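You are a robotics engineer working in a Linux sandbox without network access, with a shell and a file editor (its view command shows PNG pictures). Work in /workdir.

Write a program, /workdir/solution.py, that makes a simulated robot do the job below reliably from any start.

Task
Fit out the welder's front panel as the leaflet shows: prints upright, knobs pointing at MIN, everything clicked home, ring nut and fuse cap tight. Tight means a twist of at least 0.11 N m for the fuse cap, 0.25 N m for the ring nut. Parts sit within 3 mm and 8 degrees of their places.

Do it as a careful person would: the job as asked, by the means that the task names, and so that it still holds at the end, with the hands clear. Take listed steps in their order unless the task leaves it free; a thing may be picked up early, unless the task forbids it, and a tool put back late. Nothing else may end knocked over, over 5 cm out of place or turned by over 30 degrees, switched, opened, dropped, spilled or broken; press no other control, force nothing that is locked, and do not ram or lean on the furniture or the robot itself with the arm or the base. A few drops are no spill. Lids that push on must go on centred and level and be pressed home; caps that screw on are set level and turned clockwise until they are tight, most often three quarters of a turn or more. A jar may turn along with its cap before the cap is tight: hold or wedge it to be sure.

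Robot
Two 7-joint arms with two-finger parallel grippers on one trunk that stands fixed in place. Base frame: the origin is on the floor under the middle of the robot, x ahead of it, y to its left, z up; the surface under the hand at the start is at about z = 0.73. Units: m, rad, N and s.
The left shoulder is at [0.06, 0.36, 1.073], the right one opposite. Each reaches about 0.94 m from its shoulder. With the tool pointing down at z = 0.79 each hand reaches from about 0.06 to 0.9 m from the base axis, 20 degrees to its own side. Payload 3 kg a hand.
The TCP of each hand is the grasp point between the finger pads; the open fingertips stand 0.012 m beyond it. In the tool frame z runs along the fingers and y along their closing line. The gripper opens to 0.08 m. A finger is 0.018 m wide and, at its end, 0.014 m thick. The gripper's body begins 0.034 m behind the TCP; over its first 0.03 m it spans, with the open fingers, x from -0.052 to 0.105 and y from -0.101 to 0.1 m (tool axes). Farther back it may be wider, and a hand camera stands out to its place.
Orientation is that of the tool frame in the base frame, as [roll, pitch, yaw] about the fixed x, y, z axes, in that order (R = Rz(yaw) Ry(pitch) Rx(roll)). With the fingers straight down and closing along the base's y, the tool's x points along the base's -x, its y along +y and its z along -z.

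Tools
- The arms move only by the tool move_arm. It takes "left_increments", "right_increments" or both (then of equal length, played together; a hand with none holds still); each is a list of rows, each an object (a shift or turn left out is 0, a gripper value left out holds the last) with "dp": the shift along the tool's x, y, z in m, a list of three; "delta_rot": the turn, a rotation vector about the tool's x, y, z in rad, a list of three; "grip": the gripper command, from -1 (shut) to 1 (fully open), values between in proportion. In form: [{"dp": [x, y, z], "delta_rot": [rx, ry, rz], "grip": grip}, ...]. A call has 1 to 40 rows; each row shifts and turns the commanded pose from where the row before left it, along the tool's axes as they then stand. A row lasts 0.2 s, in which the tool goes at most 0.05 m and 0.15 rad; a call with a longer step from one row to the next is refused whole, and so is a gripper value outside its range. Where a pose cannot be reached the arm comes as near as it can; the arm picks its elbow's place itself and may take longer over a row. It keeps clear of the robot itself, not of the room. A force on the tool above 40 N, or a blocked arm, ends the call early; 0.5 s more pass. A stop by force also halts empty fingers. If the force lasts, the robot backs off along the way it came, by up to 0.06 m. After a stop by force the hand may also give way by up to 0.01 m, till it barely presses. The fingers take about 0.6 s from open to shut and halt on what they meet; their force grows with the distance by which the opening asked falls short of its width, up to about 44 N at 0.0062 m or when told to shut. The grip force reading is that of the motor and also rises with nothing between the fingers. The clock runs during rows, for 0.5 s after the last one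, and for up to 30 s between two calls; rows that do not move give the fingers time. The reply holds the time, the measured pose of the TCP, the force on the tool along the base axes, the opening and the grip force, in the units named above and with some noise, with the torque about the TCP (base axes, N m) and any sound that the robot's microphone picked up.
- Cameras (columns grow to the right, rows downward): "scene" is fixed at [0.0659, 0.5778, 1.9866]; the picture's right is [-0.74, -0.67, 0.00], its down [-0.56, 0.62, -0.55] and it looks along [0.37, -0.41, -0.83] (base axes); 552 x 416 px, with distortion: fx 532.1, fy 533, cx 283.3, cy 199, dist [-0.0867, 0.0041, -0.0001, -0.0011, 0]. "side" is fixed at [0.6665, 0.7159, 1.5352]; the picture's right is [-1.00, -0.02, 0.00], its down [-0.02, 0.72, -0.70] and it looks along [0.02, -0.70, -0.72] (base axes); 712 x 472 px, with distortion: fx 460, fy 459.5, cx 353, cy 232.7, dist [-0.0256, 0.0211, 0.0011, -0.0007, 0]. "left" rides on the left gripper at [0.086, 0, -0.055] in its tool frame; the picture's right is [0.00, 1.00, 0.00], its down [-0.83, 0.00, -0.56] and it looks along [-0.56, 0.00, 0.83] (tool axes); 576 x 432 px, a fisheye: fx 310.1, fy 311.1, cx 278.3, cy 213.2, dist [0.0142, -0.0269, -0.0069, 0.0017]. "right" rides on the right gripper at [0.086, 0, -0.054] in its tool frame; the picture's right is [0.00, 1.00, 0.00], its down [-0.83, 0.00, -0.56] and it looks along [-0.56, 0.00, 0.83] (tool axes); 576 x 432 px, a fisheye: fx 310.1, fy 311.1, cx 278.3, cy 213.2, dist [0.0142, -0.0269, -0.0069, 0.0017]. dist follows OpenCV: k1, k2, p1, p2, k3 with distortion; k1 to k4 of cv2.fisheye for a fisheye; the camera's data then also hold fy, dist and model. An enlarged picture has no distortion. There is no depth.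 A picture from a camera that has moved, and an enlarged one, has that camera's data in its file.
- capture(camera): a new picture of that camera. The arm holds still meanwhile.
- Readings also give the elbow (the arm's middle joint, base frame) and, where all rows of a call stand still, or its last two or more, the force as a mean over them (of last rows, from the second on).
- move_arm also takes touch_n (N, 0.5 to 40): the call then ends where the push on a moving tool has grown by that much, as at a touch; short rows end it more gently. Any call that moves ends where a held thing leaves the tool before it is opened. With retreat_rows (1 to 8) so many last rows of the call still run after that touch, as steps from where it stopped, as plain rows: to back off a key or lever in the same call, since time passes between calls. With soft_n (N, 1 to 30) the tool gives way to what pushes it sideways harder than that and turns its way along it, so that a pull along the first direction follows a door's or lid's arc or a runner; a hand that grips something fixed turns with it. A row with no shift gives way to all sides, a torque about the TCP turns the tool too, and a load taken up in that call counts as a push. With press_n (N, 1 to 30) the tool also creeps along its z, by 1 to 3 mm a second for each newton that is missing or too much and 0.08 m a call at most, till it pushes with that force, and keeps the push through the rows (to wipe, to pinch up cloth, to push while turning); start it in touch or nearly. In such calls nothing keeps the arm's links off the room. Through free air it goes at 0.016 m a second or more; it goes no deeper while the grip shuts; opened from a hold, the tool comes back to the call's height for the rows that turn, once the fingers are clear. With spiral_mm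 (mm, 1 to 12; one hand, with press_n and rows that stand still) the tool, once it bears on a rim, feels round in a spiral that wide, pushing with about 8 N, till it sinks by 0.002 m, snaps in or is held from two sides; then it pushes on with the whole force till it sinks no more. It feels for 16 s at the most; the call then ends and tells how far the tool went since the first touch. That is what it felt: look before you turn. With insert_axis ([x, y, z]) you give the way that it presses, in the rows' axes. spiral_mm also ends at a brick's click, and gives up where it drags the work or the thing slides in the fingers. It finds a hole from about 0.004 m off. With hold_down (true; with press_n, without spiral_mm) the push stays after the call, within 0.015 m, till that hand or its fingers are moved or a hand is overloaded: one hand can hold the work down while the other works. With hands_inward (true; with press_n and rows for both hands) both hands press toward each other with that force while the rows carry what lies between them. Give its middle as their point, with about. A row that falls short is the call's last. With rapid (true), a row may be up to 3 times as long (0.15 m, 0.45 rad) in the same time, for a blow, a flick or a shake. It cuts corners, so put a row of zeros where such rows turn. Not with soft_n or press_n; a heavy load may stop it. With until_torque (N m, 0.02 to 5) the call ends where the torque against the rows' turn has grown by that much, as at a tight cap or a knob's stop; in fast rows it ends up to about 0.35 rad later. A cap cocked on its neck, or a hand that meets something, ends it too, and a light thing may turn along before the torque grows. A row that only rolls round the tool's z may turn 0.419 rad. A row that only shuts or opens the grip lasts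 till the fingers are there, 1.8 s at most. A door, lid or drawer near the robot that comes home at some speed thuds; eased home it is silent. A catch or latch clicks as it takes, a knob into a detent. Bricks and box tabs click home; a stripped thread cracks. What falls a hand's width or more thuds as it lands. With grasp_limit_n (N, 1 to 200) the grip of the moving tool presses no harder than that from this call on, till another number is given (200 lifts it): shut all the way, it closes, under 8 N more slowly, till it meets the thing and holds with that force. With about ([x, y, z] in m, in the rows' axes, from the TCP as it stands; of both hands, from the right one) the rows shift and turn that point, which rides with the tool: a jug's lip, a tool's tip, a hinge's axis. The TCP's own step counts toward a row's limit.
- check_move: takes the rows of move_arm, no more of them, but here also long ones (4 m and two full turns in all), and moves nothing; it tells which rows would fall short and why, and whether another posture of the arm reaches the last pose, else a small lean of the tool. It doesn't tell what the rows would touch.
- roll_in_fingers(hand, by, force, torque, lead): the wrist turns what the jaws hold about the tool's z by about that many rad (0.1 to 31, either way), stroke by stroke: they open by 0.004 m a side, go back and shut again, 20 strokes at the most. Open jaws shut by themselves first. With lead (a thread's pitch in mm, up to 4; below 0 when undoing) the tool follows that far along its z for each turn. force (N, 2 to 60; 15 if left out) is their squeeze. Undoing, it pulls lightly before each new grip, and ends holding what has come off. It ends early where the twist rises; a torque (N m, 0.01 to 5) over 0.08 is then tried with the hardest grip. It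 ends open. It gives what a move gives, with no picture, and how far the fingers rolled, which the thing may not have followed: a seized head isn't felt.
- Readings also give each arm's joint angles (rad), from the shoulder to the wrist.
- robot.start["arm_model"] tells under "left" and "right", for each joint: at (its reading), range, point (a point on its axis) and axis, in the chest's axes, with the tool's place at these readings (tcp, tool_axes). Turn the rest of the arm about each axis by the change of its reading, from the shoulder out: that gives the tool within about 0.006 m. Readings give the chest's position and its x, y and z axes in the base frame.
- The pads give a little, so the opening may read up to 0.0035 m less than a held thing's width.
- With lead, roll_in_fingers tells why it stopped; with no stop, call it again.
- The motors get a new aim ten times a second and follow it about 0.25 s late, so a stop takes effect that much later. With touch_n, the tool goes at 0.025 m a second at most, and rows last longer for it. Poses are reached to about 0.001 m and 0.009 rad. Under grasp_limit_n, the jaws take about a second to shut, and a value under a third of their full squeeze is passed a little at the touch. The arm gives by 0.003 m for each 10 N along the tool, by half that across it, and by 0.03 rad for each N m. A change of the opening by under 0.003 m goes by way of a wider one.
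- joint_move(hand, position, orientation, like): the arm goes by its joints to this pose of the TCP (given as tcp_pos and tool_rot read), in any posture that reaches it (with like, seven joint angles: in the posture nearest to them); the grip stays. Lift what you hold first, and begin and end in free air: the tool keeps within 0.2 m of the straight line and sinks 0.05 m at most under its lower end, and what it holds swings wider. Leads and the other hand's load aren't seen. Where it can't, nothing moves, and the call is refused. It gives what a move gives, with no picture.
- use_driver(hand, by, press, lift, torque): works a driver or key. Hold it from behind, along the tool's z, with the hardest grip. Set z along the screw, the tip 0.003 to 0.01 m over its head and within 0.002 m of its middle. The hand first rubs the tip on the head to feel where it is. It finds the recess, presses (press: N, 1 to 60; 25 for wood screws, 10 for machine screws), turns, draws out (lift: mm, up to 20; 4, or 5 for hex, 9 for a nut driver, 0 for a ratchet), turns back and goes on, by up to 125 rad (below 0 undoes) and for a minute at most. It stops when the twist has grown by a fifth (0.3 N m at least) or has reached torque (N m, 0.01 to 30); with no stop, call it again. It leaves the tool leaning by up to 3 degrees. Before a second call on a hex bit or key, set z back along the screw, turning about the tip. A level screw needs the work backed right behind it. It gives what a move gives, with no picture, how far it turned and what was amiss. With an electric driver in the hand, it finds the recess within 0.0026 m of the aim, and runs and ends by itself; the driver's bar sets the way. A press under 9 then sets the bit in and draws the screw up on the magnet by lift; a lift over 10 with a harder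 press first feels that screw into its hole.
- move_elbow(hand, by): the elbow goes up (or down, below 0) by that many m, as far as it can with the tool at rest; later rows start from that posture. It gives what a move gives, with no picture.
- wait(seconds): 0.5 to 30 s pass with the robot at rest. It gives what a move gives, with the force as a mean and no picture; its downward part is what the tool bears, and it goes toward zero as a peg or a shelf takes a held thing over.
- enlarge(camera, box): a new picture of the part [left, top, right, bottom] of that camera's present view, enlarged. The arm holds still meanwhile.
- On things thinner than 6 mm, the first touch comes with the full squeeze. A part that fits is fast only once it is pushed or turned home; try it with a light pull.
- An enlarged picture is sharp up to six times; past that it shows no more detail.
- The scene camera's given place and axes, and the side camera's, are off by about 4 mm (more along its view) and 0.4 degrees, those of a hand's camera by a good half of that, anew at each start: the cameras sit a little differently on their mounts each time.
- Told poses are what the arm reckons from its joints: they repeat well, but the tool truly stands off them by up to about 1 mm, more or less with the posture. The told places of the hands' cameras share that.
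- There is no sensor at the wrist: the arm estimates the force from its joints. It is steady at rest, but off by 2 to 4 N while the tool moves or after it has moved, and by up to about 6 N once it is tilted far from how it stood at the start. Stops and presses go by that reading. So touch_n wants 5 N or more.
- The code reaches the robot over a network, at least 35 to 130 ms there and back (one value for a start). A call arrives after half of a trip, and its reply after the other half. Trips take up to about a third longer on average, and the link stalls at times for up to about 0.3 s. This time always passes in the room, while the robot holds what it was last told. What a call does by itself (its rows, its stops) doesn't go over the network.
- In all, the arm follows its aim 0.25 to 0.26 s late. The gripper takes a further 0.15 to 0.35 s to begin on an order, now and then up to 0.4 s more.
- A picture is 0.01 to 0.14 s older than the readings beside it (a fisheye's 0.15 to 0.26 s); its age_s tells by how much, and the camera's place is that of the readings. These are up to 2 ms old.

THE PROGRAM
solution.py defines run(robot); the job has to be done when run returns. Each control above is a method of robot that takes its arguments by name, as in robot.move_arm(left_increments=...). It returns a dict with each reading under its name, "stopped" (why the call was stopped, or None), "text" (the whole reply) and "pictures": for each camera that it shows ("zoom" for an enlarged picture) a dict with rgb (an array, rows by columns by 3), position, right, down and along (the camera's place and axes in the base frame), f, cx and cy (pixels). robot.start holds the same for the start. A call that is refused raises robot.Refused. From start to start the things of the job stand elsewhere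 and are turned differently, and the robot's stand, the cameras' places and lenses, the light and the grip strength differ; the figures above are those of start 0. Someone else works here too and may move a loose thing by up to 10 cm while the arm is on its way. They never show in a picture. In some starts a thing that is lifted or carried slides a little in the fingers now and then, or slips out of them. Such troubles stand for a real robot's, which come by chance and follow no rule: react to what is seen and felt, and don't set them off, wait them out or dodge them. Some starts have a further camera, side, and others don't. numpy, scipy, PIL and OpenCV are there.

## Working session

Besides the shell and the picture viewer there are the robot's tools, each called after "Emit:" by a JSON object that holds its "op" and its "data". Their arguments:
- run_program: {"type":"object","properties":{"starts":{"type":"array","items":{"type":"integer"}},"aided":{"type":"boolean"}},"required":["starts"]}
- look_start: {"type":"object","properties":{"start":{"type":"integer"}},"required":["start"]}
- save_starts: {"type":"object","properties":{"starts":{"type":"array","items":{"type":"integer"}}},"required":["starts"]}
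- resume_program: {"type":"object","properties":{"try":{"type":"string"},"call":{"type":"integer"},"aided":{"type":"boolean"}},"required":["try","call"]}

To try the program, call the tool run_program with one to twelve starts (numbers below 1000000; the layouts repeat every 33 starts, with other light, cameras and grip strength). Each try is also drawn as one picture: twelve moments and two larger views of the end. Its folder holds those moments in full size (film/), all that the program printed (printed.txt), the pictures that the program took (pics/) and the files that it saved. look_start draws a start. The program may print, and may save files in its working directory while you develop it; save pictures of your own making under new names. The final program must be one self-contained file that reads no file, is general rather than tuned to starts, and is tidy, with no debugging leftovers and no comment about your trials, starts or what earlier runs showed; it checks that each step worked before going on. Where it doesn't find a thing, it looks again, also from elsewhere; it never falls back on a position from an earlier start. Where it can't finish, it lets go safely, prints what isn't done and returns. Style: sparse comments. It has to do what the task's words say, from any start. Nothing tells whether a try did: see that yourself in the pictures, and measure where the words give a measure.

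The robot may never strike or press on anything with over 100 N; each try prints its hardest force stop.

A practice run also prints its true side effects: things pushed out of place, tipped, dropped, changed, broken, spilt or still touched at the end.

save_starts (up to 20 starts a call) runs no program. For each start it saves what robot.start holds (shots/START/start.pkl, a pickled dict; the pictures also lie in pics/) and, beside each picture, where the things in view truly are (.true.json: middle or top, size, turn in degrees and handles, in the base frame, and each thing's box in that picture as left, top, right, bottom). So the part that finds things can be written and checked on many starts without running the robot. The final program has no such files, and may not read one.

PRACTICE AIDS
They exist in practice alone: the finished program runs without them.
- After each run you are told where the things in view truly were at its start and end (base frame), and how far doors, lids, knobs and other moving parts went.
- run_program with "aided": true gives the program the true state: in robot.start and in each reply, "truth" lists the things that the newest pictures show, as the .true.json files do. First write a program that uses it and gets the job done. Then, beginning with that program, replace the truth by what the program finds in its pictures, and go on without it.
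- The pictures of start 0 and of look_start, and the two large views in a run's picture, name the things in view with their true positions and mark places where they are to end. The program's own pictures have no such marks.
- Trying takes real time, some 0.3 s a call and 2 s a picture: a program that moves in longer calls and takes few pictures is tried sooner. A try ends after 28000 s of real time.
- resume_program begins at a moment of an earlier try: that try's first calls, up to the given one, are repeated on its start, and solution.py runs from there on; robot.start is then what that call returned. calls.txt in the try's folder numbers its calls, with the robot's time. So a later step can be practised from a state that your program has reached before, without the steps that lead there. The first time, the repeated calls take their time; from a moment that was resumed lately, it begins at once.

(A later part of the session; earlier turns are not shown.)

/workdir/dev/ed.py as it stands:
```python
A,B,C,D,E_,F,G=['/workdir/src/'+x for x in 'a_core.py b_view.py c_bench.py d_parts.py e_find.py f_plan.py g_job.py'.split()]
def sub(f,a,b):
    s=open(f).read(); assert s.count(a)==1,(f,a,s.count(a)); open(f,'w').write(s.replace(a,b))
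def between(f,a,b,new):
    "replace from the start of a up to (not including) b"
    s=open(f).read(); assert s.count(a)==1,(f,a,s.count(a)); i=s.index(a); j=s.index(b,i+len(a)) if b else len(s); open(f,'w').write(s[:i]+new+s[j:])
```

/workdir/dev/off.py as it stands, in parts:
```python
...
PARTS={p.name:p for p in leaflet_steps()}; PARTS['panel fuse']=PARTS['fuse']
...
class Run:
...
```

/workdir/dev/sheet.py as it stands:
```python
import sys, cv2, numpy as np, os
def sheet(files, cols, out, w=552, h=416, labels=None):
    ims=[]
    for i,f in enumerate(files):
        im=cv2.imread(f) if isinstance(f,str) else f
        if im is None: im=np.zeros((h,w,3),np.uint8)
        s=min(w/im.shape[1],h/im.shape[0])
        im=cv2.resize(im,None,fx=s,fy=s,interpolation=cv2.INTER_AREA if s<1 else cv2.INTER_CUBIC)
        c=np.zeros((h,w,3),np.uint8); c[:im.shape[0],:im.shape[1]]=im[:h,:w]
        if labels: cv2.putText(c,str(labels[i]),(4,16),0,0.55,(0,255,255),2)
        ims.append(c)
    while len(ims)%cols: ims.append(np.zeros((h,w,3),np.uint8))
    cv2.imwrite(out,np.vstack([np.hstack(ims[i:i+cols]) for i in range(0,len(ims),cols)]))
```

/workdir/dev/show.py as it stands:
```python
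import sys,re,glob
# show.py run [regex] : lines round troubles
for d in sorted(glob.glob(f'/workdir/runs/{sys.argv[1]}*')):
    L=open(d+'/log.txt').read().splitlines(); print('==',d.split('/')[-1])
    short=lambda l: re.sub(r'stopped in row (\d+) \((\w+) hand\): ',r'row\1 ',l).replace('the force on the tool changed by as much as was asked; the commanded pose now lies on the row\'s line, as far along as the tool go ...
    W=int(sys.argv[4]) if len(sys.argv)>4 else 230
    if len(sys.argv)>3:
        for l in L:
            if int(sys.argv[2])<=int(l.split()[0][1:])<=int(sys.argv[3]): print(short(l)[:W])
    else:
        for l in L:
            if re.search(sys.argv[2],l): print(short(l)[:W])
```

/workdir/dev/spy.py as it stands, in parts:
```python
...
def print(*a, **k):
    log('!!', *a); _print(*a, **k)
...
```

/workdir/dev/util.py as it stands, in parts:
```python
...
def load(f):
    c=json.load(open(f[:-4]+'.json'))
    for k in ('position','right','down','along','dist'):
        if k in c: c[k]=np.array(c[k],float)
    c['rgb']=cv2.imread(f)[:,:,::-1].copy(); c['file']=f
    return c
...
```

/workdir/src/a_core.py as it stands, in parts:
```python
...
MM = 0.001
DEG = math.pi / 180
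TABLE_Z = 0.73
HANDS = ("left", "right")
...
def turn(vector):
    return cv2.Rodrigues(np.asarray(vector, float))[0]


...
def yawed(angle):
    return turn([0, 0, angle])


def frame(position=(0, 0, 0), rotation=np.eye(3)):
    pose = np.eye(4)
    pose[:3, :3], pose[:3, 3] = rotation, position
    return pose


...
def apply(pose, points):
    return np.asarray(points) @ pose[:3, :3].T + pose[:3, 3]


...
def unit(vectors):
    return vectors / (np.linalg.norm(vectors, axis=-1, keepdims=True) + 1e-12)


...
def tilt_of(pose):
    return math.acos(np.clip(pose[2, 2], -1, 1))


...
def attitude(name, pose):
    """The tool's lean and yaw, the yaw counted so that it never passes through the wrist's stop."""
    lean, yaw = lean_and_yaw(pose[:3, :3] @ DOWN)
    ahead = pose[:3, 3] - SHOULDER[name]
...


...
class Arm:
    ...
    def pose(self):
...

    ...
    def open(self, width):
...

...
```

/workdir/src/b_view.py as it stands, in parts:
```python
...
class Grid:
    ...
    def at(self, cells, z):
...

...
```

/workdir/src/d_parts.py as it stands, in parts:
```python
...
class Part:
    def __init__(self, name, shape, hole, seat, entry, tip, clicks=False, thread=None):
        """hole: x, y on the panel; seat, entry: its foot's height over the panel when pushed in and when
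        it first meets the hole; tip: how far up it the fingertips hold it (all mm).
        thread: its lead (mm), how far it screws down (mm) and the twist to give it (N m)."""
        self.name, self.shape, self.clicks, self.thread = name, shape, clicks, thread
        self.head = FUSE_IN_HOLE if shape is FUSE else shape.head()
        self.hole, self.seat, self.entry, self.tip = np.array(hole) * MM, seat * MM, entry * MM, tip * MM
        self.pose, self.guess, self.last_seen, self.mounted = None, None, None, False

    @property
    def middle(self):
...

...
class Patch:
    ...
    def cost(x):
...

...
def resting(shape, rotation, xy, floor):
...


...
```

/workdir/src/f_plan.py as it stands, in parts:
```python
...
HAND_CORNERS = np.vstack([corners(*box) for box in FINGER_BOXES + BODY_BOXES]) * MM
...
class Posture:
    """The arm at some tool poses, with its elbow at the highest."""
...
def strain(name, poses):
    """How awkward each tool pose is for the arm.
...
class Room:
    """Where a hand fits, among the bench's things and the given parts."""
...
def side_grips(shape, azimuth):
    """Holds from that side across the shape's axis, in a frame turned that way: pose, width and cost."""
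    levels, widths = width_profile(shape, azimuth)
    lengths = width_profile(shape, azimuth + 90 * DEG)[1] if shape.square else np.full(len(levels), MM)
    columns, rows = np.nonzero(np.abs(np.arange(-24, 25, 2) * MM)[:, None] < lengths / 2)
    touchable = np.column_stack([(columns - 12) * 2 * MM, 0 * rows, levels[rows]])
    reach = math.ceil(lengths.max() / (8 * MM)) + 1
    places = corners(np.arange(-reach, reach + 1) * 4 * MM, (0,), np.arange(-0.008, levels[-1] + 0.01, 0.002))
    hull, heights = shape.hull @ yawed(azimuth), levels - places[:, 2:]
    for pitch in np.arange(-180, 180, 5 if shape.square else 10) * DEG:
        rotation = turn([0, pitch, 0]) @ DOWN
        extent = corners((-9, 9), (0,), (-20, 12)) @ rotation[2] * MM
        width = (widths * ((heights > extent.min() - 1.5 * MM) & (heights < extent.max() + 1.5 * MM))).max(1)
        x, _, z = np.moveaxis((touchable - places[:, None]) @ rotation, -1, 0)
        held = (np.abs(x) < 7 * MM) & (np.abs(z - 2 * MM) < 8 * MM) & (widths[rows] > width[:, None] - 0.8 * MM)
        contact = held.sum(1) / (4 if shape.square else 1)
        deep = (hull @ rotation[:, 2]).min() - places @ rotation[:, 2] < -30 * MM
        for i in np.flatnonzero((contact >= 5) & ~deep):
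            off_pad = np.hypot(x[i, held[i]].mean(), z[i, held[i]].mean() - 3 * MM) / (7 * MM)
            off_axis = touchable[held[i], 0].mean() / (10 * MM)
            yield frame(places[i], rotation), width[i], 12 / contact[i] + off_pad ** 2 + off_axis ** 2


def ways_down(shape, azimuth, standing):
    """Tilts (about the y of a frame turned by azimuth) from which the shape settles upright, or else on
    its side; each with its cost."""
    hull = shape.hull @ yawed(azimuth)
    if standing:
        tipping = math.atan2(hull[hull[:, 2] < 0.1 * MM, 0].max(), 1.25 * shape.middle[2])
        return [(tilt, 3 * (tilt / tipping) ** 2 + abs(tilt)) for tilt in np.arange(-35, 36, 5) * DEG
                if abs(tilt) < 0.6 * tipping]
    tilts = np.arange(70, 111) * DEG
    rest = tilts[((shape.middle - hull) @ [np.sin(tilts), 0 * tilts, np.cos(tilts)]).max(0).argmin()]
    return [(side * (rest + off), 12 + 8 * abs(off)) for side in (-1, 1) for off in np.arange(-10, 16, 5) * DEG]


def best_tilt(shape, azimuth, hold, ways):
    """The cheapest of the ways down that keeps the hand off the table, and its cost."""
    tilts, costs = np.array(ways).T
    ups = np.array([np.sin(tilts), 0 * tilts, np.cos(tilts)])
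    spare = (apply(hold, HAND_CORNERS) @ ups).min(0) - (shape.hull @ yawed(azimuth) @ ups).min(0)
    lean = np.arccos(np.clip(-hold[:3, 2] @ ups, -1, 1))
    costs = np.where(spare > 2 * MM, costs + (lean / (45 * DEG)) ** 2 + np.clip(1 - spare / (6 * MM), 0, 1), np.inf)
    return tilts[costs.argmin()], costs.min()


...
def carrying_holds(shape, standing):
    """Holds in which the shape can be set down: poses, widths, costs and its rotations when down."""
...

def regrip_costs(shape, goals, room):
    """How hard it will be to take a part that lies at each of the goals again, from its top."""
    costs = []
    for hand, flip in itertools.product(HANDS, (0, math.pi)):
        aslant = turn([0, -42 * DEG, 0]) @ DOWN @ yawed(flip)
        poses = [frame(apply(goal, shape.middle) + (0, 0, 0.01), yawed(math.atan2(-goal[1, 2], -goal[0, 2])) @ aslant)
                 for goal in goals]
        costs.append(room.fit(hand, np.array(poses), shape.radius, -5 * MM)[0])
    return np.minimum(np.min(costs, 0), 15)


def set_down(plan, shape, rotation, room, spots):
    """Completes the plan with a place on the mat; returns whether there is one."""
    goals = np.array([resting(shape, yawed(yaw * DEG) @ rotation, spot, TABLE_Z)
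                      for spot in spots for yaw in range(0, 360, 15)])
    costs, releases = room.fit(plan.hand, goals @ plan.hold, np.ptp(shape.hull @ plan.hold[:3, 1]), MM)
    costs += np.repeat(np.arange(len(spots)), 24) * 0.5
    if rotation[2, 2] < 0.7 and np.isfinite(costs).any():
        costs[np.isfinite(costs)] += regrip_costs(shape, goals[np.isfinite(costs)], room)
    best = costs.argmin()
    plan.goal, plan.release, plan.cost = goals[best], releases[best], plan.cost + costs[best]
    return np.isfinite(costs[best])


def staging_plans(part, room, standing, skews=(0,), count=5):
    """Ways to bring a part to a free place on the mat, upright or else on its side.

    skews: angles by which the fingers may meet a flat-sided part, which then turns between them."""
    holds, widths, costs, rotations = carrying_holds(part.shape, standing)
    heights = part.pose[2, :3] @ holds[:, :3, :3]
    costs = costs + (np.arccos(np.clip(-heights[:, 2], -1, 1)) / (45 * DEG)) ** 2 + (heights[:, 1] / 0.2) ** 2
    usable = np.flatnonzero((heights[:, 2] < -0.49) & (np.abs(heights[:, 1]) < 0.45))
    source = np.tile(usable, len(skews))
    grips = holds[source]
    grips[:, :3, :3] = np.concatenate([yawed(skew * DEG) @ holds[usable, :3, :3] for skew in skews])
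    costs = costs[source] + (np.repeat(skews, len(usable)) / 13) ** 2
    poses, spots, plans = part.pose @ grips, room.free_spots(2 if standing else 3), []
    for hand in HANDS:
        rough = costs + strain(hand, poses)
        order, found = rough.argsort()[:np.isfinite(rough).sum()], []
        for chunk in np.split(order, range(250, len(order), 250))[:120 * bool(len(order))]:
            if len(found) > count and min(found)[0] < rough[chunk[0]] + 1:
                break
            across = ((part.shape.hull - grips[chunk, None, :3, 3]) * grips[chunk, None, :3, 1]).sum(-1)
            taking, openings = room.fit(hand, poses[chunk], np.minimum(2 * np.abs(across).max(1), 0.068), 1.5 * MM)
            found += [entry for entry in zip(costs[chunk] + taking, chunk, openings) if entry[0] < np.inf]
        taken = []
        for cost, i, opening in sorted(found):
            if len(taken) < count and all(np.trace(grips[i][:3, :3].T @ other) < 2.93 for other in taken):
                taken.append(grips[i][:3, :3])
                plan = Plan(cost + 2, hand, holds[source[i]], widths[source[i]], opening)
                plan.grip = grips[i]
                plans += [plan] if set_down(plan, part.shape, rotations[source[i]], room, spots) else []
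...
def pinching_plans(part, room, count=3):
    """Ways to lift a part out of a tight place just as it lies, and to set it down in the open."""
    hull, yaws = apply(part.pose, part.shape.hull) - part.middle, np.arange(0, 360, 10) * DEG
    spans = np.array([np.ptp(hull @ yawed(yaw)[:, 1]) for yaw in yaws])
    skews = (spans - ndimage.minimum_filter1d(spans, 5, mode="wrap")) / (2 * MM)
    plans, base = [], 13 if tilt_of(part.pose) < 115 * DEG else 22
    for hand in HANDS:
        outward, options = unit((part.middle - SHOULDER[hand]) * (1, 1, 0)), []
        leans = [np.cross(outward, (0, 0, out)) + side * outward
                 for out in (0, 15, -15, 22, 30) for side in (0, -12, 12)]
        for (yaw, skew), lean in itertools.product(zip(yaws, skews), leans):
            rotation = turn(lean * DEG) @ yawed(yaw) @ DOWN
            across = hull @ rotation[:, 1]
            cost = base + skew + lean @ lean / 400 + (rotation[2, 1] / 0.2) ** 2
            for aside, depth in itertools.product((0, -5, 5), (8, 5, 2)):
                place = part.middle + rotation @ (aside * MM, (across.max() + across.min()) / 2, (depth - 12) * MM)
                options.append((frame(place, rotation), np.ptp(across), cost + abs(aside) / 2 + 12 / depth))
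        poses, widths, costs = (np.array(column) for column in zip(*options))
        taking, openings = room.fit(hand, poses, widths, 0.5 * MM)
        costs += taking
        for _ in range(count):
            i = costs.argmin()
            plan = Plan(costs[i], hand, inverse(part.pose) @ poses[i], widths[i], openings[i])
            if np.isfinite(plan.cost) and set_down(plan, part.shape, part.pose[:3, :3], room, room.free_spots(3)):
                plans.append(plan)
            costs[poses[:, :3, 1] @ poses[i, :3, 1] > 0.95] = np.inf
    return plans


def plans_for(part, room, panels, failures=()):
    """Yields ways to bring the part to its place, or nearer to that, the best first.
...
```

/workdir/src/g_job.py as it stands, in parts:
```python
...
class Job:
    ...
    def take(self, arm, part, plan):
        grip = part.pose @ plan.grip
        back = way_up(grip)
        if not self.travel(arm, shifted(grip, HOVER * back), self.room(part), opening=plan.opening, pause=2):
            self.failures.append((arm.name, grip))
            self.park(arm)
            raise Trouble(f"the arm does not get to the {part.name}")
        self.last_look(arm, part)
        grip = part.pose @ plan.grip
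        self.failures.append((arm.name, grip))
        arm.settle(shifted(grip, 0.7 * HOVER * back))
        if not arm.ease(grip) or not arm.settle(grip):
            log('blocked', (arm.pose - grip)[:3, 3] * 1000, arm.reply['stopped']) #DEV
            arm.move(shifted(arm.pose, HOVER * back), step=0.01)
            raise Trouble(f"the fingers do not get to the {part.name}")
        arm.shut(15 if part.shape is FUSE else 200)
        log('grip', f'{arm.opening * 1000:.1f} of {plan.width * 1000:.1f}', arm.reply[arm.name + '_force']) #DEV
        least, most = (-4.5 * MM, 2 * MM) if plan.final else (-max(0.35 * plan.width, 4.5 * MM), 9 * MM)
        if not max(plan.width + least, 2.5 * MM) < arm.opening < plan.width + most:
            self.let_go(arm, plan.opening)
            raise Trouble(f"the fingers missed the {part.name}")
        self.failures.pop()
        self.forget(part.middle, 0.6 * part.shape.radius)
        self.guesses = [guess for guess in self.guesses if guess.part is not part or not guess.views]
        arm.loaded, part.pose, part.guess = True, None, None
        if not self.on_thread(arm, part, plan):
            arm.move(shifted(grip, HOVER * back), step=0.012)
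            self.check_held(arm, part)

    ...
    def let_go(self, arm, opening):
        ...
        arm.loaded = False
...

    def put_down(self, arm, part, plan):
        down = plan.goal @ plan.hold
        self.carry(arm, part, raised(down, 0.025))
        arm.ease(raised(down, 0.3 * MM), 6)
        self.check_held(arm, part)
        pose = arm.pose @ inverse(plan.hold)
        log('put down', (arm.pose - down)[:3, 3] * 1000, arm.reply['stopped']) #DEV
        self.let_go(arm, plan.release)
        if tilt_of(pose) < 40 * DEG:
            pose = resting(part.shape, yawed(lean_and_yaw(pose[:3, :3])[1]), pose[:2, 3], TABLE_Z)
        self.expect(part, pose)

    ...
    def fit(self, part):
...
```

```bash
cd /workdir; export OMP_NUM_THREADS=1; cat > /tmp/e1.py <<'E'
exec(open('/workdir/dev/ed.py').read())
between(F,'def regrip_costs(','def staging_plans(','''def lean_costs(poses):
    """What it costs to take a part with the tool in each of these poses; infinite if it leans too far."""
    down, slope = -poses[:, 2, 2], poses[:, 2, 1]
    costs = (np.arccos(np.clip(down, -1, 1)) / (45 * DEG)) ** 2 + (slope / 0.2) ** 2
    return np.where((down > 0.49) & (np.abs(slope) < 0.45), costs, np.inf)


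def regrip_costs(shape, goals):
    """How hard it will be to stand up a part that lies at each of the goals, which differ only in place and yaw."""
    holds, _, costs, _ = carrying_holds(shape, True)
    poses = goals[0] @ holds
    spare = (poses[:, 2, :3] @ HAND_CORNERS.T).min(1) + poses[:, 2, 3] - TABLE_Z
    costs = np.where(spare > 2 * MM, costs + lean_costs(poses), np.inf)
    best = costs.argsort()[:60]
    poses = (goals[:, None] @ holds[best]).reshape(-1, 4, 4)
    efforts = np.min([strain(hand, poses) for hand in HANDS], 0).reshape(len(goals), -1)
    return np.minimum((efforts + costs[best]).min(1), 20) - min(costs.min(), 20)


def set_down(plan, shape, rotation, room, spots):
    """Completes the plan with a place on the mat; returns whether there is one."""
    goals = np.array([resting(shape, yawed(yaw * DEG) @ rotation, spot, TABLE_Z)
                      for spot in spots for yaw in range(0, 360, 15)])
    costs, releases = room.fit(plan.hand, goals @ plan.hold, np.ptp(shape.hull @ plan.hold[:3, 1]), MM)
    costs += np.repeat(np.arange(len(spots)), 24) * 0.5
    if abs(rotation[2, 2]) < 0.7:
        settled = turn(unit(np.cross((0, 0, 1), rotation[:, 2])) * (side_tilt(shape, rotation) - tilt_of(rotation)))
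        lying = np.array([resting(shape, goal[:3, :3] @ rotation.T @ settled @ rotation, apply(goal, shape.middle)[:2],
                                  TABLE_Z) for goal in goals])
        costs += ndimage.uniform_filter1d(regrip_costs(shape, lying).reshape(-1, 24), 3, mode="wrap").ravel()
    best = costs.argmin()
    plan.goal, plan.release, plan.cost = goals[best], releases[best], plan.cost + costs[best]
    return np.isfinite(costs[best])


''')
between(F,'def ways_down(','def best_tilt(','''def side_tilt(shape, azimuth):
    """The tilt (about the y of a frame turned by azimuth) at which the shape rests on its side."""
    hull, tilts = shape.hull @ yawed(azimuth), np.arange(70, 111) * DEG
    return tilts[((shape.middle - hull) @ [np.sin(tilts), 0 * tilts, np.cos(tilts)]).max(0).argmin()]


def ways_down(shape, azimuth, standing):
    """Such tilts from which the shape settles upright, or else on its side; each with its cost."""
    if standing:
        hull = shape.hull @ yawed(azimuth)
        tipping = math.atan2(hull[hull[:, 2] < 0.1 * MM, 0].max(), 1.25 * shape.middle[2])
        return [(tilt, 3 * (tilt / tipping) ** 2 + abs(tilt)) for tilt in np.arange(-35, 36, 5) * DEG
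                if abs(tilt) < 0.6 * tipping]
    rest = side_tilt(shape, azimuth)
    return [(side * (rest + off), 12 + 8 * abs(off)) for side in (-1, 1) for off in np.arange(-10, 16, 5) * DEG]


''')
sub(F,'''        settled = turn(unit(np.cross((0, 0, 1), rotation[:, 2])) * (side_tilt(shape, rotation) - tilt_of(rotation)))
        lying = np.array([resting(shape, goal[:3, :3] @ rotation.T @ settled @ rotation, apply(goal, shape.middle)[:2],
                                  TABLE_Z) for goal in goals])
''','''        sinking = side_tilt(shape, math.atan2(rotation[2, 1], rotation[2, 0])) - tilt_of(rotation)
        settled = turn(unit(np.cross((0, 0, 1), rotation[:, 2])) * sinking) @ rotation
        lying = places_on_mat(shape, settled, spots)
''')
sub(F,'''    goals = np.array([resting(shape, yawed(yaw * DEG) @ rotation, spot, TABLE_Z)
                      for spot in spots for yaw in range(0, 360, 15)])
''','''    goals = places_on_mat(shape, rotation, spots)
''')
sub(F,'''def set_down(''','''def places_on_mat(shape, rotation, spots):
    return np.array([resting(shape, yawed(yaw * DEG) @ rotation, spot, TABLE_Z)
                     for spot in spots for yaw in range(0, 360, 15)])


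def set_down(''')
sub(F,'''    heights = part.pose[2, :3] @ holds[:, :3, :3]
    costs = costs + (np.arccos(np.clip(-heights[:, 2], -1, 1)) / (45 * DEG)) ** 2 + (heights[:, 1] / 0.2) ** 2
    usable = np.flatnonzero((heights[:, 2] < -0.49) & (np.abs(heights[:, 1]) < 0.45))
''','''    costs = costs + lean_costs(part.pose @ holds)
    usable = np.flatnonzero(np.isfinite(costs))
''')
sub(F,'''    plans, base = [], 13 if tilt_of(part.pose) < 115 * DEG else 22
''','''    plans, base = [], (13 if tilt_of(part.pose) < 115 * DEG else 22) + 30 * part.just_moved
''')
sub(D,'''        self.pose, self.guess, self.last_seen, self.mounted = None, None, None, False
''','''        self.pose, self.guess, self.last_seen, self.mounted, self.just_moved = None, None, None, False, False
''')
sub(G,'''        arm.loaded, part.pose, part.guess = True, None, None
''','''        arm.loaded, part.pose, part.guess, part.just_moved = True, None, None, False
''')
sub(G,'''        self.let_go(arm, plan.release)
        if tilt_of(pose) < 40 * DEG:
''','''        self.let_go(arm, plan.release)
        part.just_moved = True
        if tilt_of(pose) < 40 * DEG:
''')
E
python3 /tmp/e1.py; cat > /tmp/a3.py <<'E'
exec(open('/workdir/dev/off.py').read())
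import time
R=Run('025_start163')
room=Room(R.B,[])
for name in ['volt meter','gas rocker','ready lens','insulating bush','torch connector','ring nut','fuse cap','minus terminal','voltage knob']:
    part=PARTS[name]
    rest=side_tilt(part.shape,0)/DEG
    for tilt,xy,yaw in ((180,(.45,0),0),(rest,(.45,0),0),(rest,(.85,-.3),20),(180,(.85,.3),70)):
        part.pose=resting(part.shape,yawed(yaw*DEG)@turn([0,tilt*DEG,0]),np.array(xy),TABLE_Z); part.just_moved=False
        out=[]; t0=time.time()
        for k in range(6):
            p=next(plans_for(part,room,R.panels),None)
            if p is None: out.append('NONE'); break
            out.append(f'{p.cost:.0f}>T{tilt_of(p.goal)/DEG:.0f}({np.arccos(min(1,-(part.pose@p.grip)[2,2]))/DEG:.0f}/{np.arccos(min(1,-(p.goal@p.hold)[2,2]))/DEG:.0f})')
            if tilt_of(p.goal)<40*DEG: break
            r=p.goal[:3,:3]
            if abs(r[2,2])<.7:
                s=side_tilt(part.shape,math.atan2(r[2,1],r[2,0]))-tilt_of(r); r=turn(unit(np.cross((0,0,1),r[:,2]))*s)@r
            part.pose=resting(part.shape,r,apply(p.goal,part.shape.middle)[:2],TABLE_Z); part.just_moved=True
        print(name,f'T{tilt:.0f}',xy,' '.join(out),f'{time.time()-t0:.0f}s',flush=True)
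E
python3 /tmp/a3.py
```

```text
volt meter T180 (0.45, 0) 24>T180(0/0) 26>T97(55/28) 7>T10(42/30) 14s
volt meter T82 (0.45, 0) 5>T15(37/30) 0s
volt meter T82 (0.85, -0.3) NONE 1s
volt meter T180 (0.85, 0.3) 21>T97(25/58) 5>T15(12/55) 1s
gas rocker T180 (0.45, 0) 24>T180(0/0) 26>T99(50/31) 7>T10(44/30) 13s
gas rocker T84 (0.45, 0) 8>T15(39/30) 0s
gas rocker T84 (0.85, -0.3) NONE 1s
gas rocker T180 (0.85, 0.3) 21>T99(30/51) 8>T15(9/60) 1s
ready lens T180 (0.45, 0) 24>T180(0/0) 29>T97(30/53) 16>T82(2/2) 16>T82(2/2) 16>T82(2/2) 16>T82(2/2) 11s
ready lens T82 (0.45, 0) 15>T82(0/0) 16>T82(2/2) 16>T82(2/2) 16>T82(2/2) 16>T82(2/2) 16>T82(2/2) 10s
ready lens T82 (0.85, -0.3) NONE 0s
ready lens T180 (0.85, 0.3) 25>T97(30/53) 16>T82(2/2) 16>T82(2/2) 16>T82(2/2) 16>T82(2/2) 16>T82(2/2) 9s
insulating bush T180 (0.45, 0) 24>T180(0/0) 30>T90(60/30) 7>T15(5/55) 5s
insulating bush T75 (0.45, 0) 6>T15(5/55) 0s
insulating bush T75 (0.85, -0.3) NONE 1s
insulating bush T180 (0.85, 0.3) 26>T180(15/15) 30>T90(60/30) 7>T15(5/55) 3s
torch connector T180 (0.45, 0) 24>T180(0/0) 43>T85(40/55) 6>T5(0/65) 6s
torch connector T70 (0.45, 0) 6>T5(0/65) 0s
torch connector T70 (0.85, -0.3) NONE 1s
torch connector T180 (0.85, 0.3) 24>T180(15/15) 43>T85(40/55) 6>T5(0/65) 3s
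ring nut T180 (0.45, 0) 21>T100(50/30) 7>T20(40/30) 4s
ring nut T90 (0.45, 0) 6>T20(40/30) 0s
ring nut T90 (0.85, -0.3) NONE 1s
ring nut T180 (0.85, 0.3) 19>T100(20/60) 6>T25(10/55) 1s
fuse cap T180 (0.45, 0) 22>T105(50/25) 8>T20(40/30) 3s
fuse cap T90 (0.45, 0) 15>T90(0/0) 12>T20(10/60) 2s
fuse cap T90 (0.85, -0.3) NONE 0s
fuse cap T180 (0.85, 0.3) 20>T100(30/50) 12>T20(10/60) 1s
minus terminal T180 (0.45, 0) 24>T180(0/0) 34>T89(60/31) 6>T0(44/30) 5s
minus terminal T74 (0.45, 0) 5>T10(34/30) 0s
minus terminal T74 (0.85, -0.3) NONE 1s
minus terminal T180 (0.85, 0.3) 25>T180(15/15) 33>T89(60/31) 6>T0(44/30) 3s
voltage knob T180 (0.45, 0) 23>T104(50/26) 9>T20(49/30) 2s
voltage knob T99 (0.45, 0) 12>T30(39/30) 0s
voltage knob T99 (0.85, -0.3) NONE 1s
voltage knob T180 (0.85, 0.3) 20>T109(20/51) 13>T30(9/60) 1s
```

```bash
cd /workdir; export OMP_NUM_THREADS=1; cat > /tmp/e1.py <<'E'
exec(open('/workdir/dev/ed.py').read())
sub(F,'''np.arange(-180, 180, 5 if shape.square else 10) * DEG:''','''np.arange(-180, 180, 5) * DEG:''')
sub(F,'''    costs = np.where(spare > 2 * MM, costs + lean_costs(poses), np.inf)
    best = costs.argsort()[:60]''','''    costs = np.where(spare > 1.5 * MM, costs + lean_costs(poses), np.inf)
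    best = costs.argsort()[:100]''')
sub(F,'''np.minimum(2 * np.abs(across).max(1), 0.068), 1.5 * MM)''','''np.minimum(2 * np.abs(across).max(1), 0.068), MM)''')
sub(F,'''(13 if tilt_of(part.pose) < 115 * DEG else 22) + 30 * part.just_moved''','''13 if tilt_of(part.pose) < 115 * DEG else 22''')
sub(F,'''            plans.append(plan)
        plans.sort(''','''            plan.cost += 30 * (part.just_moved and tilt > 0.01 and abs(tilt_of(plan.goal) - tilt) < 30 * DEG < tilt)
            plans.append(plan)
        plans.sort(''')
sub(F,'''part.just_moved and tilt > 0.01 and abs''','''part.just_moved and abs''')
E
python3 /tmp/e1.py; sed -i 's/(.85,-.3),20/(.5,-.35),20/' /tmp/a3.py; python3 /tmp/a3.py
```

```text
volt meter T180 (0.45, 0) 24>T180(0/0) 24>T97(55/28) 6>T25(2/55) 13s
volt meter T82 (0.45, 0) 5>T15(37/30) 0s
volt meter T82 (0.5, -0.35) 7>T10(42/30) 0s
volt meter T180 (0.85, 0.3) 21>T97(25/58) 5>T15(12/55) 1s
gas rocker T180 (0.45, 0) 24>T180(0/0) 26>T99(50/31) 7>T10(44/30) 11s
gas rocker T84 (0.45, 0) 8>T15(39/30) 0s
gas rocker T84 (0.5, -0.35) 12>T15(22/60) 0s
gas rocker T180 (0.85, 0.3) 21>T99(30/51) 8>T15(9/60) 1s
ready lens T180 (0.45, 0) 24>T180(0/0) 27>T97(55/28) 8>T5(47/30) 5s
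ready lens T82 (0.45, 0) 16>T82(0/0) 46>T82(0/0) 46>T82(0/0) 46>T82(0/0) 46>T82(0/0) 46>T82(0/0) 10s
ready lens T82 (0.5, -0.35) NONE 1s
ready lens T180 (0.85, 0.3) 25>T180(15/15) 26>T97(55/28) 8>T5(47/30) 3s
insulating bush T180 (0.45, 0) 24>T180(0/0) 28>T90(60/30) 6>T20(0/55) 6s
insulating bush T75 (0.45, 0) 6>T10(35/30) 0s
insulating bush T75 (0.5, -0.35) 33>T75(25/25) 6>T15(5/55) 1s
insulating bush T180 (0.85, 0.3) 26>T180(15/15) 28>T90(60/30) 6>T20(0/55) 3s
torch connector T180 (0.45, 0) 24>T180(0/0) 43>T85(40/55) 6>T5(0/65) 7s
torch connector T70 (0.45, 0) 6>T5(0/65) 0s
torch connector T70 (0.5, -0.35) NONE 1s
torch connector T180 (0.85, 0.3) 24>T180(15/15) 43>T85(40/55) 6>T5(0/65) 3s
ring nut T180 (0.45, 0) 21>T100(50/30) 7>T20(40/30) 6s
ring nut T90 (0.45, 0) 6>T20(40/30) 0s
ring nut T90 (0.5, -0.35) 8>T25(14/55) 0s
ring nut T180 (0.85, 0.3) 18>T95(25/60) 6>T25(10/55) 1s
fuse cap T180 (0.45, 0) 22>T105(50/25) 8>T10(50/30) 5s
fuse cap T90 (0.45, 0) 9>T20(40/30) 0s
fuse cap T90 (0.5, -0.35) NONE 1s
fuse cap T180 (0.85, 0.3) 19>T105(25/50) 12>T20(10/60) 1s
minus terminal T180 (0.45, 0) 24>T180(0/0) 33>T89(35/56) 5>T10(9/55) 8s
minus terminal T74 (0.45, 0) 5>T10(34/30) 0s
minus terminal T74 (0.5, -0.35) NONE 1s
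minus terminal T180 (0.85, 0.3) 25>T180(15/15) 34>T89(60/31) 5>T5(39/30) 4s
voltage knob T180 (0.45, 0) 23>T104(50/26) 9>T20(49/30) 3s
voltage knob T99 (0.45, 0) 12>T30(39/30) 0s
voltage knob T99 (0.5, -0.35) NONE 1s
voltage knob T180 (0.85, 0.3) 20>T104(25/51) 13>T30(9/60) 1s
```

```bash
cd /workdir; export OMP_NUM_THREADS=1; cat > /tmp/a4.py <<'E'
exec(open('/workdir/dev/off.py').read())
R=Run('025_start163')
room=Room(R.B,[])
part=PARTS['ready lens']; rest=side_tilt(part.shape,0)
G=places_on_mat(part.shape,turn([0,rest,0]),[np.array([.45,0])])
print(regrip_costs(part.shape,G))
out=[]
for g in G:
    part.pose=g; P=sorted(staging_plans(part,room,True),key=lambda p:p.cost); out.append(P[0].cost if P else 99)
print(np.array(out))
holds,w,c,_=carrying_holds(part.shape,True)
poses=G[0]@holds
spare = (poses[:, 2, :3] @ HAND_CORNERS.T).min(1) + poses[:, 2, 3] - TABLE_Z
cc=np.where(spare>.5*MM,c+lean_costs(poses),np.inf)
for i in cc.argsort()[:12]: print(f'{cc[i]:.1f} spare {spare[i]*1000:.1f} lean {np.arccos(-poses[i,2,2])/DEG:.0f}',poses[i,:3,2],'camera dir',poses[i,:3,0],holds[i,:3,3]*1000)
E
python3 /tmp/a4.py
```

```text
[0.31  0.236 0.167 0.147 0.179 0.257 0.379 0.551 0.797 1.163 2.482 2.909 2.913 2.44  2.482 1.163 0.797 0.551 0.379 0.257 0.179 0.147 0.167 0.236]
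[21.088 20.982 99.    17.523 99.    99.    17.77   8.036  8.266  8.607  9.873 18.725 19.305 18.725  9.873  8.607  8.266  8.036 17.77  99.    99.    99.    99.    20.982]
3.5 spare 2.0 lean 27 [-0.454 -0.    -0.891] camera dir [ 0.891 -0.    -0.454] [-8.  0. 22.]
3.6 spare 2.3 lean 27 [-0.454 -0.    -0.891] camera dir [ 0.891 -0.    -0.454] [-8.  0. 24.]
3.7 spare 2.6 lean 52 [-0.788  0.    -0.616] camera dir [-0.616  0.     0.788] [-8.  0. 24.]
3.7 spare 2.3 lean 22 [-0.375 -0.    -0.927] camera dir [ 0.927 -0.    -0.375] [-8.  0. 22.]
3.7 spare 1.7 lean 27 [-0.454 -0.    -0.891] camera dir [ 0.891 -0.    -0.454] [-8.  0. 20.]
3.8 spare 2.3 lean 47 [-0.731  0.    -0.682] camera dir [-0.682  0.     0.731] [-8.  0. 24.]
3.9 spare 2.6 lean 22 [-0.375 -0.    -0.927] camera dir [ 0.927 -0.    -0.375] [-8.  0. 24.]
4.0 spare 2.0 lean 47 [-0.731  0.    -0.682] camera dir [-0.682  0.     0.731] [-8.  0. 22.]
4.1 spare 2.0 lean 22 [-0.375 -0.    -0.927] camera dir [ 0.927 -0.    -0.375] [-8.  0. 20.]
4.1 spare 2.9 lean 52 [-0.788  0.    -0.616] camera dir [-0.616  0.     0.788] [-8.  0. 26.]
4.2 spare 2.3 lean 52 [-0.788  0.    -0.616] camera dir [-0.616  0.     0.788] [-8.  0. 22.]
4.3 spare 1.9 lean 29 [-0.456 -0.142 -0.879] camera dir [ 0.89  -0.1   -0.445] [-7.878  1.389 22.   ]
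```

```bash
cd /workdir; export OMP_NUM_THREADS=1; cat > /tmp/e1.py <<'E'
exec(open('/workdir/dev/ed.py').read())
between(F,'def regrip_costs(','def places_on_mat(','''def regrip_costs(shape, goals, room):
    """How hard it will be to stand up a part that lies at each of the goals, which differ only in place and yaw."""
    holds, widths, costs, _ = carrying_holds(shape, True)
    poses, efforts = goals[0] @ holds, [np.full(len(goals), 15.0)]
    spare = (poses[:, 2, :3] @ HAND_CORNERS.T).min(1) + poses[:, 2, 3] - TABLE_Z
    costs = np.where(spare > 1.5 * MM, costs + lean_costs(poses) - np.minimum(spare / (2 * MM), 3), np.inf)
    while len(efforts) < 10 and np.isfinite(costs.min()):
        i = costs.argmin()
        efforts += [room.fit(hand, goals @ holds[i], widths[i], MM)[0] for hand in HANDS]
        costs[(holds[:, :3, :3] * holds[i, :3, :3]).sum((1, 2)) > 2.9] = np.inf
    return np.min(efforts, 0)


''')
sub(F,'regrip_costs(shape, lying)','regrip_costs(shape, lying, room)')
E
python3 /tmp/e1.py; sed -i 's/(.5,-.35),20/(.38,-.1),50/' /tmp/a3.py; python3 /tmp/a3.py
```

```text
volt meter T180 (0.45, 0) 23>T97(55/28) 6>T25(2/55) 12s
volt meter T82 (0.45, 0) 5>T15(37/30) 0s
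volt meter T82 (0.38, -0.1) 5>T15(17/50) 0s
volt meter T180 (0.85, 0.3) 21>T97(25/58) 5>T15(12/55) 1s
gas rocker T180 (0.45, 0) 24>T180(0/0) 26>T99(50/31) 7>T10(44/30) 13s
gas rocker T84 (0.45, 0) 8>T15(39/30) 0s
gas rocker T84 (0.38, -0.1) 6>T10(44/30) 0s
gas rocker T180 (0.85, 0.3) 21>T99(30/51) 8>T15(9/60) 2s
ready lens T180 (0.45, 0) 24>T180(0/0) 31>T97(55/28) 8>T5(47/30) 7s
ready lens T82 (0.45, 0) 20>T82(0/0) 8>T5(47/30) 2s
ready lens T82 (0.38, -0.1) 8>T5(22/55) 0s
ready lens T180 (0.85, 0.3) 25>T180(15/15) 30>T97(55/28) 8>T5(47/30) 3s
insulating bush T180 (0.45, 0) 24>T180(0/0) 28>T90(60/30) 6>T20(0/55) 7s
insulating bush T75 (0.45, 0) 6>T10(35/30) 0s
insulating bush T75 (0.38, -0.1) 5>T10(15/50) 0s
insulating bush T180 (0.85, 0.3) 26>T180(15/15) 28>T90(60/30) 6>T20(0/55) 4s
torch connector T180 (0.45, 0) 24>T180(0/0) 43>T85(40/55) 6>T5(0/65) 8s
torch connector T70 (0.45, 0) 6>T5(0/65) 0s
torch connector T70 (0.38, -0.1) 5>T0(45/25) 0s
torch connector T180 (0.85, 0.3) 24>T180(15/15) 43>T85(40/55) 6>T5(0/65) 4s
ring nut T180 (0.45, 0) 20>T100(50/30) 7>T20(40/30) 6s
ring nut T90 (0.45, 0) 6>T20(40/30) 0s
ring nut T90 (0.38, -0.1) 5>T20(20/50) 0s
ring nut T180 (0.85, 0.3) 18>T95(25/60) 6>T25(10/55) 1s
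fuse cap T180 (0.45, 0) 22>T105(50/25) 8>T10(50/30) 5s
fuse cap T90 (0.45, 0) 9>T20(40/30) 0s
fuse cap T90 (0.38, -0.1) 7>T20(15/55) 0s
fuse cap T180 (0.85, 0.3) 20>T105(25/50) 8>T10(50/30) 1s
minus terminal T180 (0.45, 0) 24>T180(0/0) 33>T89(60/31) 7>T10(4/60) 8s
minus terminal T74 (0.45, 0) 5>T10(34/30) 0s
minus terminal T74 (0.38, -0.1) 5>T5(39/30) 0s
minus terminal T180 (0.85, 0.3) 25>T180(15/15) 33>T89(60/31) 7>T10(4/60) 4s
voltage knob T180 (0.45, 0) 22>T104(50/26) 9>T20(49/30) 3s
voltage knob T99 (0.45, 0) 12>T30(39/30) 0s
voltage knob T99 (0.38, -0.1) 7>T25(19/55) 0s
voltage knob T180 (0.85, 0.3) 20>T104(25/51) 9>T20(49/30) 1s
```

```bash
cd /workdir; export OMP_NUM_THREADS=1; cat > /tmp/a5.py <<'E'
exec(open('/workdir/dev/off.py').read())
for run,a,b in (('025_start156',170,190),('025_start163',143,158),('025_start158',760,772)):
    R=Run(run); print(run,'wall',R.B.right)
    calls={int(l.split()[0].strip('#:.')):l.split() for l in open(R.dir+'/calls.txt') if l.split() and l.split()[0].strip('#:.').isdigit()}
    for n,lj,rj,el,poses in R.joints:
        if a<=n<=b:
            pose=frame(poses[2],Rotation.from_euler('xyz',poses[3]).as_matrix()); at=attitude('right',pose)/DEG
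            print(n,' '.join(calls.get(n,[])[1:5])[:40],np.round(rj,2),'el',np.round(el,3)[1:],'best',Posture('right',pose[None]).elbow[0,1].round(3),np.round(poses[2],2),at.round())
E
python3 /tmp/a5.py; head -c 600 runs/025_start156/calls.txt
```

```text
025_start156 wall -0.5800000000000001
170 329.7 s move_arm [-0.17 -0.45  0.14  2.19  0.06  1.39 -0.05] el [-0.338  1.393] best -0.36 [ 0.48 -0.36  1.2 ] [ 0. -0. -0.]
171 333.8 s move_arm [-0.17 -0.45  0.14  2.19  0.06  1.39 -0.05] el [-0.338  1.393] best -0.36 [ 0.48 -0.36  1.2 ] [ 0. -0. -0.]
172 336.4 s move_arm [-0.   -0.1   0.64  2.33 -0.04  0.77  0.66] el [-0.311  1.394] best -0.326 [ 0.48 -0.06  1.02] [ 0. -8.  0.]
173 339.2 s move_arm [ 0.56  0.78  0.48  1.62 -0.82  0.78  1.48] el [-0.183  1.246] best -0.139 [0.49 0.21 0.85] [  0. -16.  -0.]
175 342.7 s move_arm [ 0.5   1.1   0.68  1.01 -0.63  1.4   0.05] el [-0.165  1.159] best -0.124 [0.54 0.2  0.87] [-9.  5. 60.]
177 347.4 s move_arm [ 0.39  1.28  0.96  0.87 -0.87  1.35 -2.07] el [-0.178  1.117] best -0.131 [0.59 0.21 0.86] [  0.   4. 180.]
179 356.1 s move_arm [-1.2   0.17  1.72  2.13 -0.18  1.07 -0.74] el [-0.368  1.387] best -0.325 [ 0.53 -0.11  1.05] [-0.  2. 78.]
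180 357.5 s move_arm [-1.71  0.48  2.17  2.22 -0.41  1.25 -0.17] el [-0.473  1.375] best -0.359 [ 0.51 -0.21  1.11] [-0.  1. 47.]
181 358.4 s joint_move [-1.66  0.52  2.13  2.21 -0.45  1.27 -0.14] el [-0.484  1.369] best -0.359 [ 0.51 -0.21  1.11] [-0.  1. 47.]
182 359.2 s move_arm [-1.66  0.52  2.13  2.21 -0.44  1.27 -0.14] el [-0.483  1.369] best -0.359 [ 0.51 -0.21  1.11] [-0.  1. 47.]
183 361.0 s move_arm [-1.77  0.51  2.21  2.22 -0.42  1.28 -0.09] el [-0.483  1.372] best -0.363 [ 0.5  -0.23  1.12] [-0.  1. 42.]
184 365.4 s joint_move [-0.17 -0.45  0.13  2.19  0.06  1.39 -0.05] el [-0.339  1.393] best -0.36 [ 0.48 -0.36  1.2 ] [-0.  0. -0.]
186 367.3 s move_arm [ 0.07 -0.32  0.21  2.27  0.07  1.19 -0.59] el [-0.345  1.398] best -0.365 [ 0.5  -0.23  1.12] [-0.  0. 47.]
187 369.2 s move_arm [ 0.23 -0.05  0.29  2.19  0.02  1.   -1.14] el [-0.322  1.393] best -0.326 [ 0.51 -0.1   1.05] [ 0. -0. 95.]
188 371.2 s move_arm [ 0.35  0.39  0.41  1.88 -0.2   0.91 -1.75] el [-0.264  1.336] best -0.234 [0.53 0.06 0.96] [ -0.  -0. 150.]
189 374.0 s move_arm [ 0.55  1.04  0.47  1.23 -0.49  0.97 -2.48] el [-0.167  1.169] best -0.126 [0.55 0.21 0.81] [  0.  -0. 205.]
025_start163 wall -0.63
143 257.3 s move_arm [ 0.61  0.66  0.54  1.89 -0.89  0.59  1.22] el [-0.183  1.28 ] best -0.144 [0.36 0.23 0.85] [  8. -14.  30.]
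145 261.6 s move_arm [ 0.83  1.09  0.63  1.01 -0.86  1.53 -0.64] el [-0.098  1.16 ] best -0.075 [0.4  0.28 0.87] [-21. -12. 120.]
147 265.2 s move_arm [ 0.48  1.28  0.96  0.94 -0.7   1.39 -1.97] el [-0.155  1.118] best -0.108 [0.48 0.26 0.85] [ -0.  16. 180.]
149 273.9 s move_arm [-1.58  0.45  2.13  2.23 -0.34  1.26 -0.27] el [-0.458  1.377] best -0.355 [ 0.48 -0.16  1.1 ] [-0.  5. 58.]
150 275.1 s move_arm [-1.82  0.57  2.27  2.24 -0.41  1.37  0.03] el [-0.498  1.367] best -0.368 [ 0.48 -0.23  1.14] [-0.  3. 36.]
151 277.1 s joint_move [-1.64  0.74  2.2   2.21 -0.56  1.48  0.16] el [-0.543  1.338] best -0.371 [ 0.47 -0.24  1.15] [-0.  2. 36.]
152 277.9 s move_arm [-1.64  0.74  2.2   2.21 -0.56  1.48  0.16] el [-0.543  1.338] best -0.371 [ 0.47 -0.24  1.15] [-0.  2. 36.]
153 278.9 s move_arm [-1.7   0.76  2.24  2.21 -0.57  1.51  0.23] el [-0.549  1.336] best -0.372 [ 0.47 -0.26  1.16] [-1.  2. 30.]
154 284.1 s joint_move [-0.16 -0.45  0.13  2.19  0.06  1.39 -0.05] el [-0.339  1.393] best -0.36 [ 0.48 -0.36  1.2 ] [ 0. -0. -0.]
156 287.1 s move_arm [ 0.08  0.08  0.73  2.2  -0.07  0.88  1.08] el [-0.299  1.383] best -0.288 [0.44 0.02 1.  ] [ -0.   0. -14.]
157 289.8 s move_arm [ 0.68  0.94  0.49  1.45 -0.51  0.88  1.72] el [-0.143  1.201] best -0.104 [0.41 0.27 0.81] [  0.   0. -22.]
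025_start158 wall -0.528
760 1345.6 s move_arm [ 0.37  0.74 -0.2   1.93  0.71  0.27 -0.83] el [-0.276  1.251] best -0.327 [ 0.7  -0.28  0.77] [  6. -15.  23.]
761 1347.1 s move_arm [ 0.44  0.66 -0.29  1.97  0.68  0.34 -0.78] el [-0.272  1.275] best -0.33 [ 0.7  -0.28  0.81] [  5. -15.  22.]
762 1349.6 s move_arm [ 0.9   0.5  -0.54  1.99  0.18  1.13 -0.21] el [-0.219  1.317] best -0.279 [ 0.54 -0.17  0.86] [-13.  20.  27.]
763 1351.6 s move_arm [ 0.95  0.78 -0.4   1.78  0.28  1.52 -0.14] el [-0.153  1.243] best -0.208 [ 0.44 -0.09  0.79] [-25.  43.  30.]
764 1353.5 s move_arm [ 0.94  0.82 -0.38  1.77  0.29  1.5  -0.14] el [-0.149  1.231] best -0.203 [ 0.44 -0.09  0.77] [-25.  43.  30.]
765 1354.5 s move_arm [ 0.94  0.82 -0.38  1.77  0.29  1.5  -0.14] el [-0.149  1.231] best -0.203 [ 0.44 -0.09  0.77] [-25.  43.  30.]
766 1355.8 s move_arm [ 0.94  0.82 -0.38  1.77  0.29  1.5  -0.14] el [-0.149  1.231] best -0.203 [ 0.44 -0.09  0.77] [-25.  43.  30.]
767 1357.7 s move_arm [ 0.95  0.72 -0.39  1.8   0.26  1.55 -0.12] el [-0.162  1.259] best -0.213 [ 0.44 -0.09  0.81] [-25.  43.  30.]
768 1361.0 s move_arm [ 0.9  -0.38 -0.63  2.24 -0.26  1.45  0.27] el [-0.434  1.391] best -0.363 [ 0.47 -0.29  1.12] [-6. 11.  8.]
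769 1362.2 s joint_move [ 0.9  -0.39 -0.62  2.24 -0.26  1.45  0.27] el [-0.434  1.391] best -0.363 [ 0.47 -0.29  1.12] [-6. 11.  7.]
770 1366.5 s move_arm [ 0.9  -0.39 -0.62  2.24 -0.26  1.45  0.27] el [-0.435  1.391] best -0.363 [ 0.47 -0.29  1.12] [-6. 11.  7.]
771 1369.7 s move_arm [ 0.9  -0.39 -0.62  2.24 -0.26  1.45  0.27] el [-0.435  1.391] best -0.363 [ 0.47 -0.29  1.12] [-6. 11.  7.]
1 3.1 s move_arm
2 4.5 s move_arm
3 7.2 s move_arm
4 7.3 s capture
5 9.2 s move_arm
6 9.3 s capture
7 11.1 s move_arm
8 11.2 s capture
9 13.4 s move_arm
10 13.5 s capture
11 15.3 s move_arm
12 15.4 s capture
13 17.3 s move_arm
14 17.4 s capture
15 20.1 s move_arm
16 20.2 s capture
17 22.0 s move_arm
18 22.1 s capture
19 23.9 s move_arm
20 24.0 s capture
21 26.9 s move_arm
22 30.4 s move_arm
23 30.5 s capture
24 32.3 s move_arm
25 32.4 s capture
26 34.2 s move_arm
27 34.3 s capture
28 36.7 s move_arm
29 36.8 s capture
30 38.6 s move_arm
31 38.7 s capture
32 40.5 s move_arm
33 40.6 s capture
34 
```

```bash
cd /workdir; python3 -c "
import pickle,glob
s=pickle.load(open(sorted(glob.glob('shots/*/start.pkl'))[0],'rb')); import pprint; m=s['arm_model']; print(m.keys()); pprint.pprint(m['right'],width=200,compact=True)"; python3 dev/show.py 025_start156 545 600 260; sed -n 555,565p runs/025_start156/calls.txt; python3 dev/show.py 025_start139 300 400 200; tail -4 runs/025_start139/calls.txt; ls runs/025_start139; tail -5 runs/025_start139/printed.txt
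```

```text
dict_keys(['left', 'right'])
{'at': [0.0946, -0.03246, 0.0295, 2.15199, 0.00105, 1.02137, 0.12287],
 'axis': [[0.0, 0.0, 1.0], [-0.0944, 0.9955, 0.0], [-0.0322, -0.0031, 0.9995], [-0.1237, 0.9923, -0.001], [0.8466, 0.1051, -0.5217], [-0.1232, 0.9924, -0.0001], [0.0006, 0.0, -1.0]],
 'point': [[0.06, -0.36, 0.0], [0.06, -0.36, 0.0], [0.0498, -0.361, 0.3158], [0.1316, -0.3508, 0.3185], [0.4994, -0.305, 0.1886], [0.4994, -0.305, 0.1886], [0.5868, -0.2942, 0.0816]],
 'range': [[-2.86234, 2.86234], [-1.72788, 1.72788], [-2.86234, 2.86234], [0.10472, 3.03687], [-2.86234, 2.86234], [-0.57596, 3.12414], [-3.64774, 2.07694]],
 'slides': [False, False, False, False, False, False, False],
 'tcp': [0.5869, -0.2942, -0.0184],
 'tool_axes': [[-1.0, -0.0007, -0.0006], [-0.0007, 1.0, 0.0], [0.0006, 0.0, -1.0]]}
== 025_start156
#545 inspect torch connector right 2 [torch connector:39/39/w465 e-0.5,-0.3 y-0.5, torch connector:36/36/w131 e-0.4,-0.5,z3.5 T170/0, torch connector:39/39/w89 e-0.7,-0.5,z5.1 T150/0]
#546 plan torch connector right stage 12.0 pitch 40 at [-0.7 3.9 40.0] w 26 open 39 rel 47 goal [0.45 0 0.73] tilt 0
#552 last look 95/98/w1397 e-0.5,-0.3 y-0.5 bare 0.00 there 0.96 alone [-0.3892 -0.1497 0]
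#552 turned 60/60/w216 e-0.6,-0.2 y-0.2
#558 grip 25.3 of 25.8 [0.7, 3.2, -0.6]
#560   . move_arm thud None [[0.944, -0.363, 0.994]]
#561   . move_arm None row1 the held thing left the tool [[0.944, -0.364, 0.995]]
#561 !! row 1 steps farther than a row can; nothing moved
#569   . joint_move right [-0.16, -0.45, 0.13, 2.19, 0.06, 1.4, -0.06]
#569 !! not done: torch connector, ring nut, fuse, fuse cap, plus terminal, minus terminal, voltage knob, speed knob
555 1024.7 s move_arm
556 1025.7 s move_arm
557 1026.6 s move_arm
558 1028.2 s move_arm
559 1029.8 s move_arm
560 1031.7 s move_arm
561 1032.6 s move_arm
562 1034.4 s move_arm
563 1035.8 s move_arm
564 1037.4 s move_arm
565 1039.1 s move_arm
== 025_start139
#302 grip 15.6 of 16.3 [0.2, -1.6, -0.8]
#307 DROP overheat lens [0.7257 -0.2705 0.8645]
#307 !! the overheat lens slipped out of the fingers
#311 inspect overheat lens right 2 []
#320 search ovl:23/54/w10 FAR@0.726,-0.265 T17/169 inb:95/95/w1577 e1.0,-0.6 toc:86/97/w1254 e0.2,-0.7 y-0.7 rin:85/84/w1848 e0.2,-1.0 fuf:NONE fuc:83/75/w566 e0.4,-0.4 y-0.1 plt:81/85/w933 e1.7,-0.2 
#323   . joint_move right [-0.16, -0.45, 0.13, 2.19, 0.06, 1.4, -0.05]
#343   . joint_move left [-0.17, -0.45, 0.14, 2.19, 0.06, 1.39, -0.06]
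358 632.4 s move_arm
359 632.4 s capture
360 634.2 s move_arm
361 634.3 s capture
calls.txt
film
film.png
log.txt
pics
printed.txt
solution.py
the volt meter has moved
the ready lens slipped out of the fingers
the overheat lens slipped out of the fingers
```

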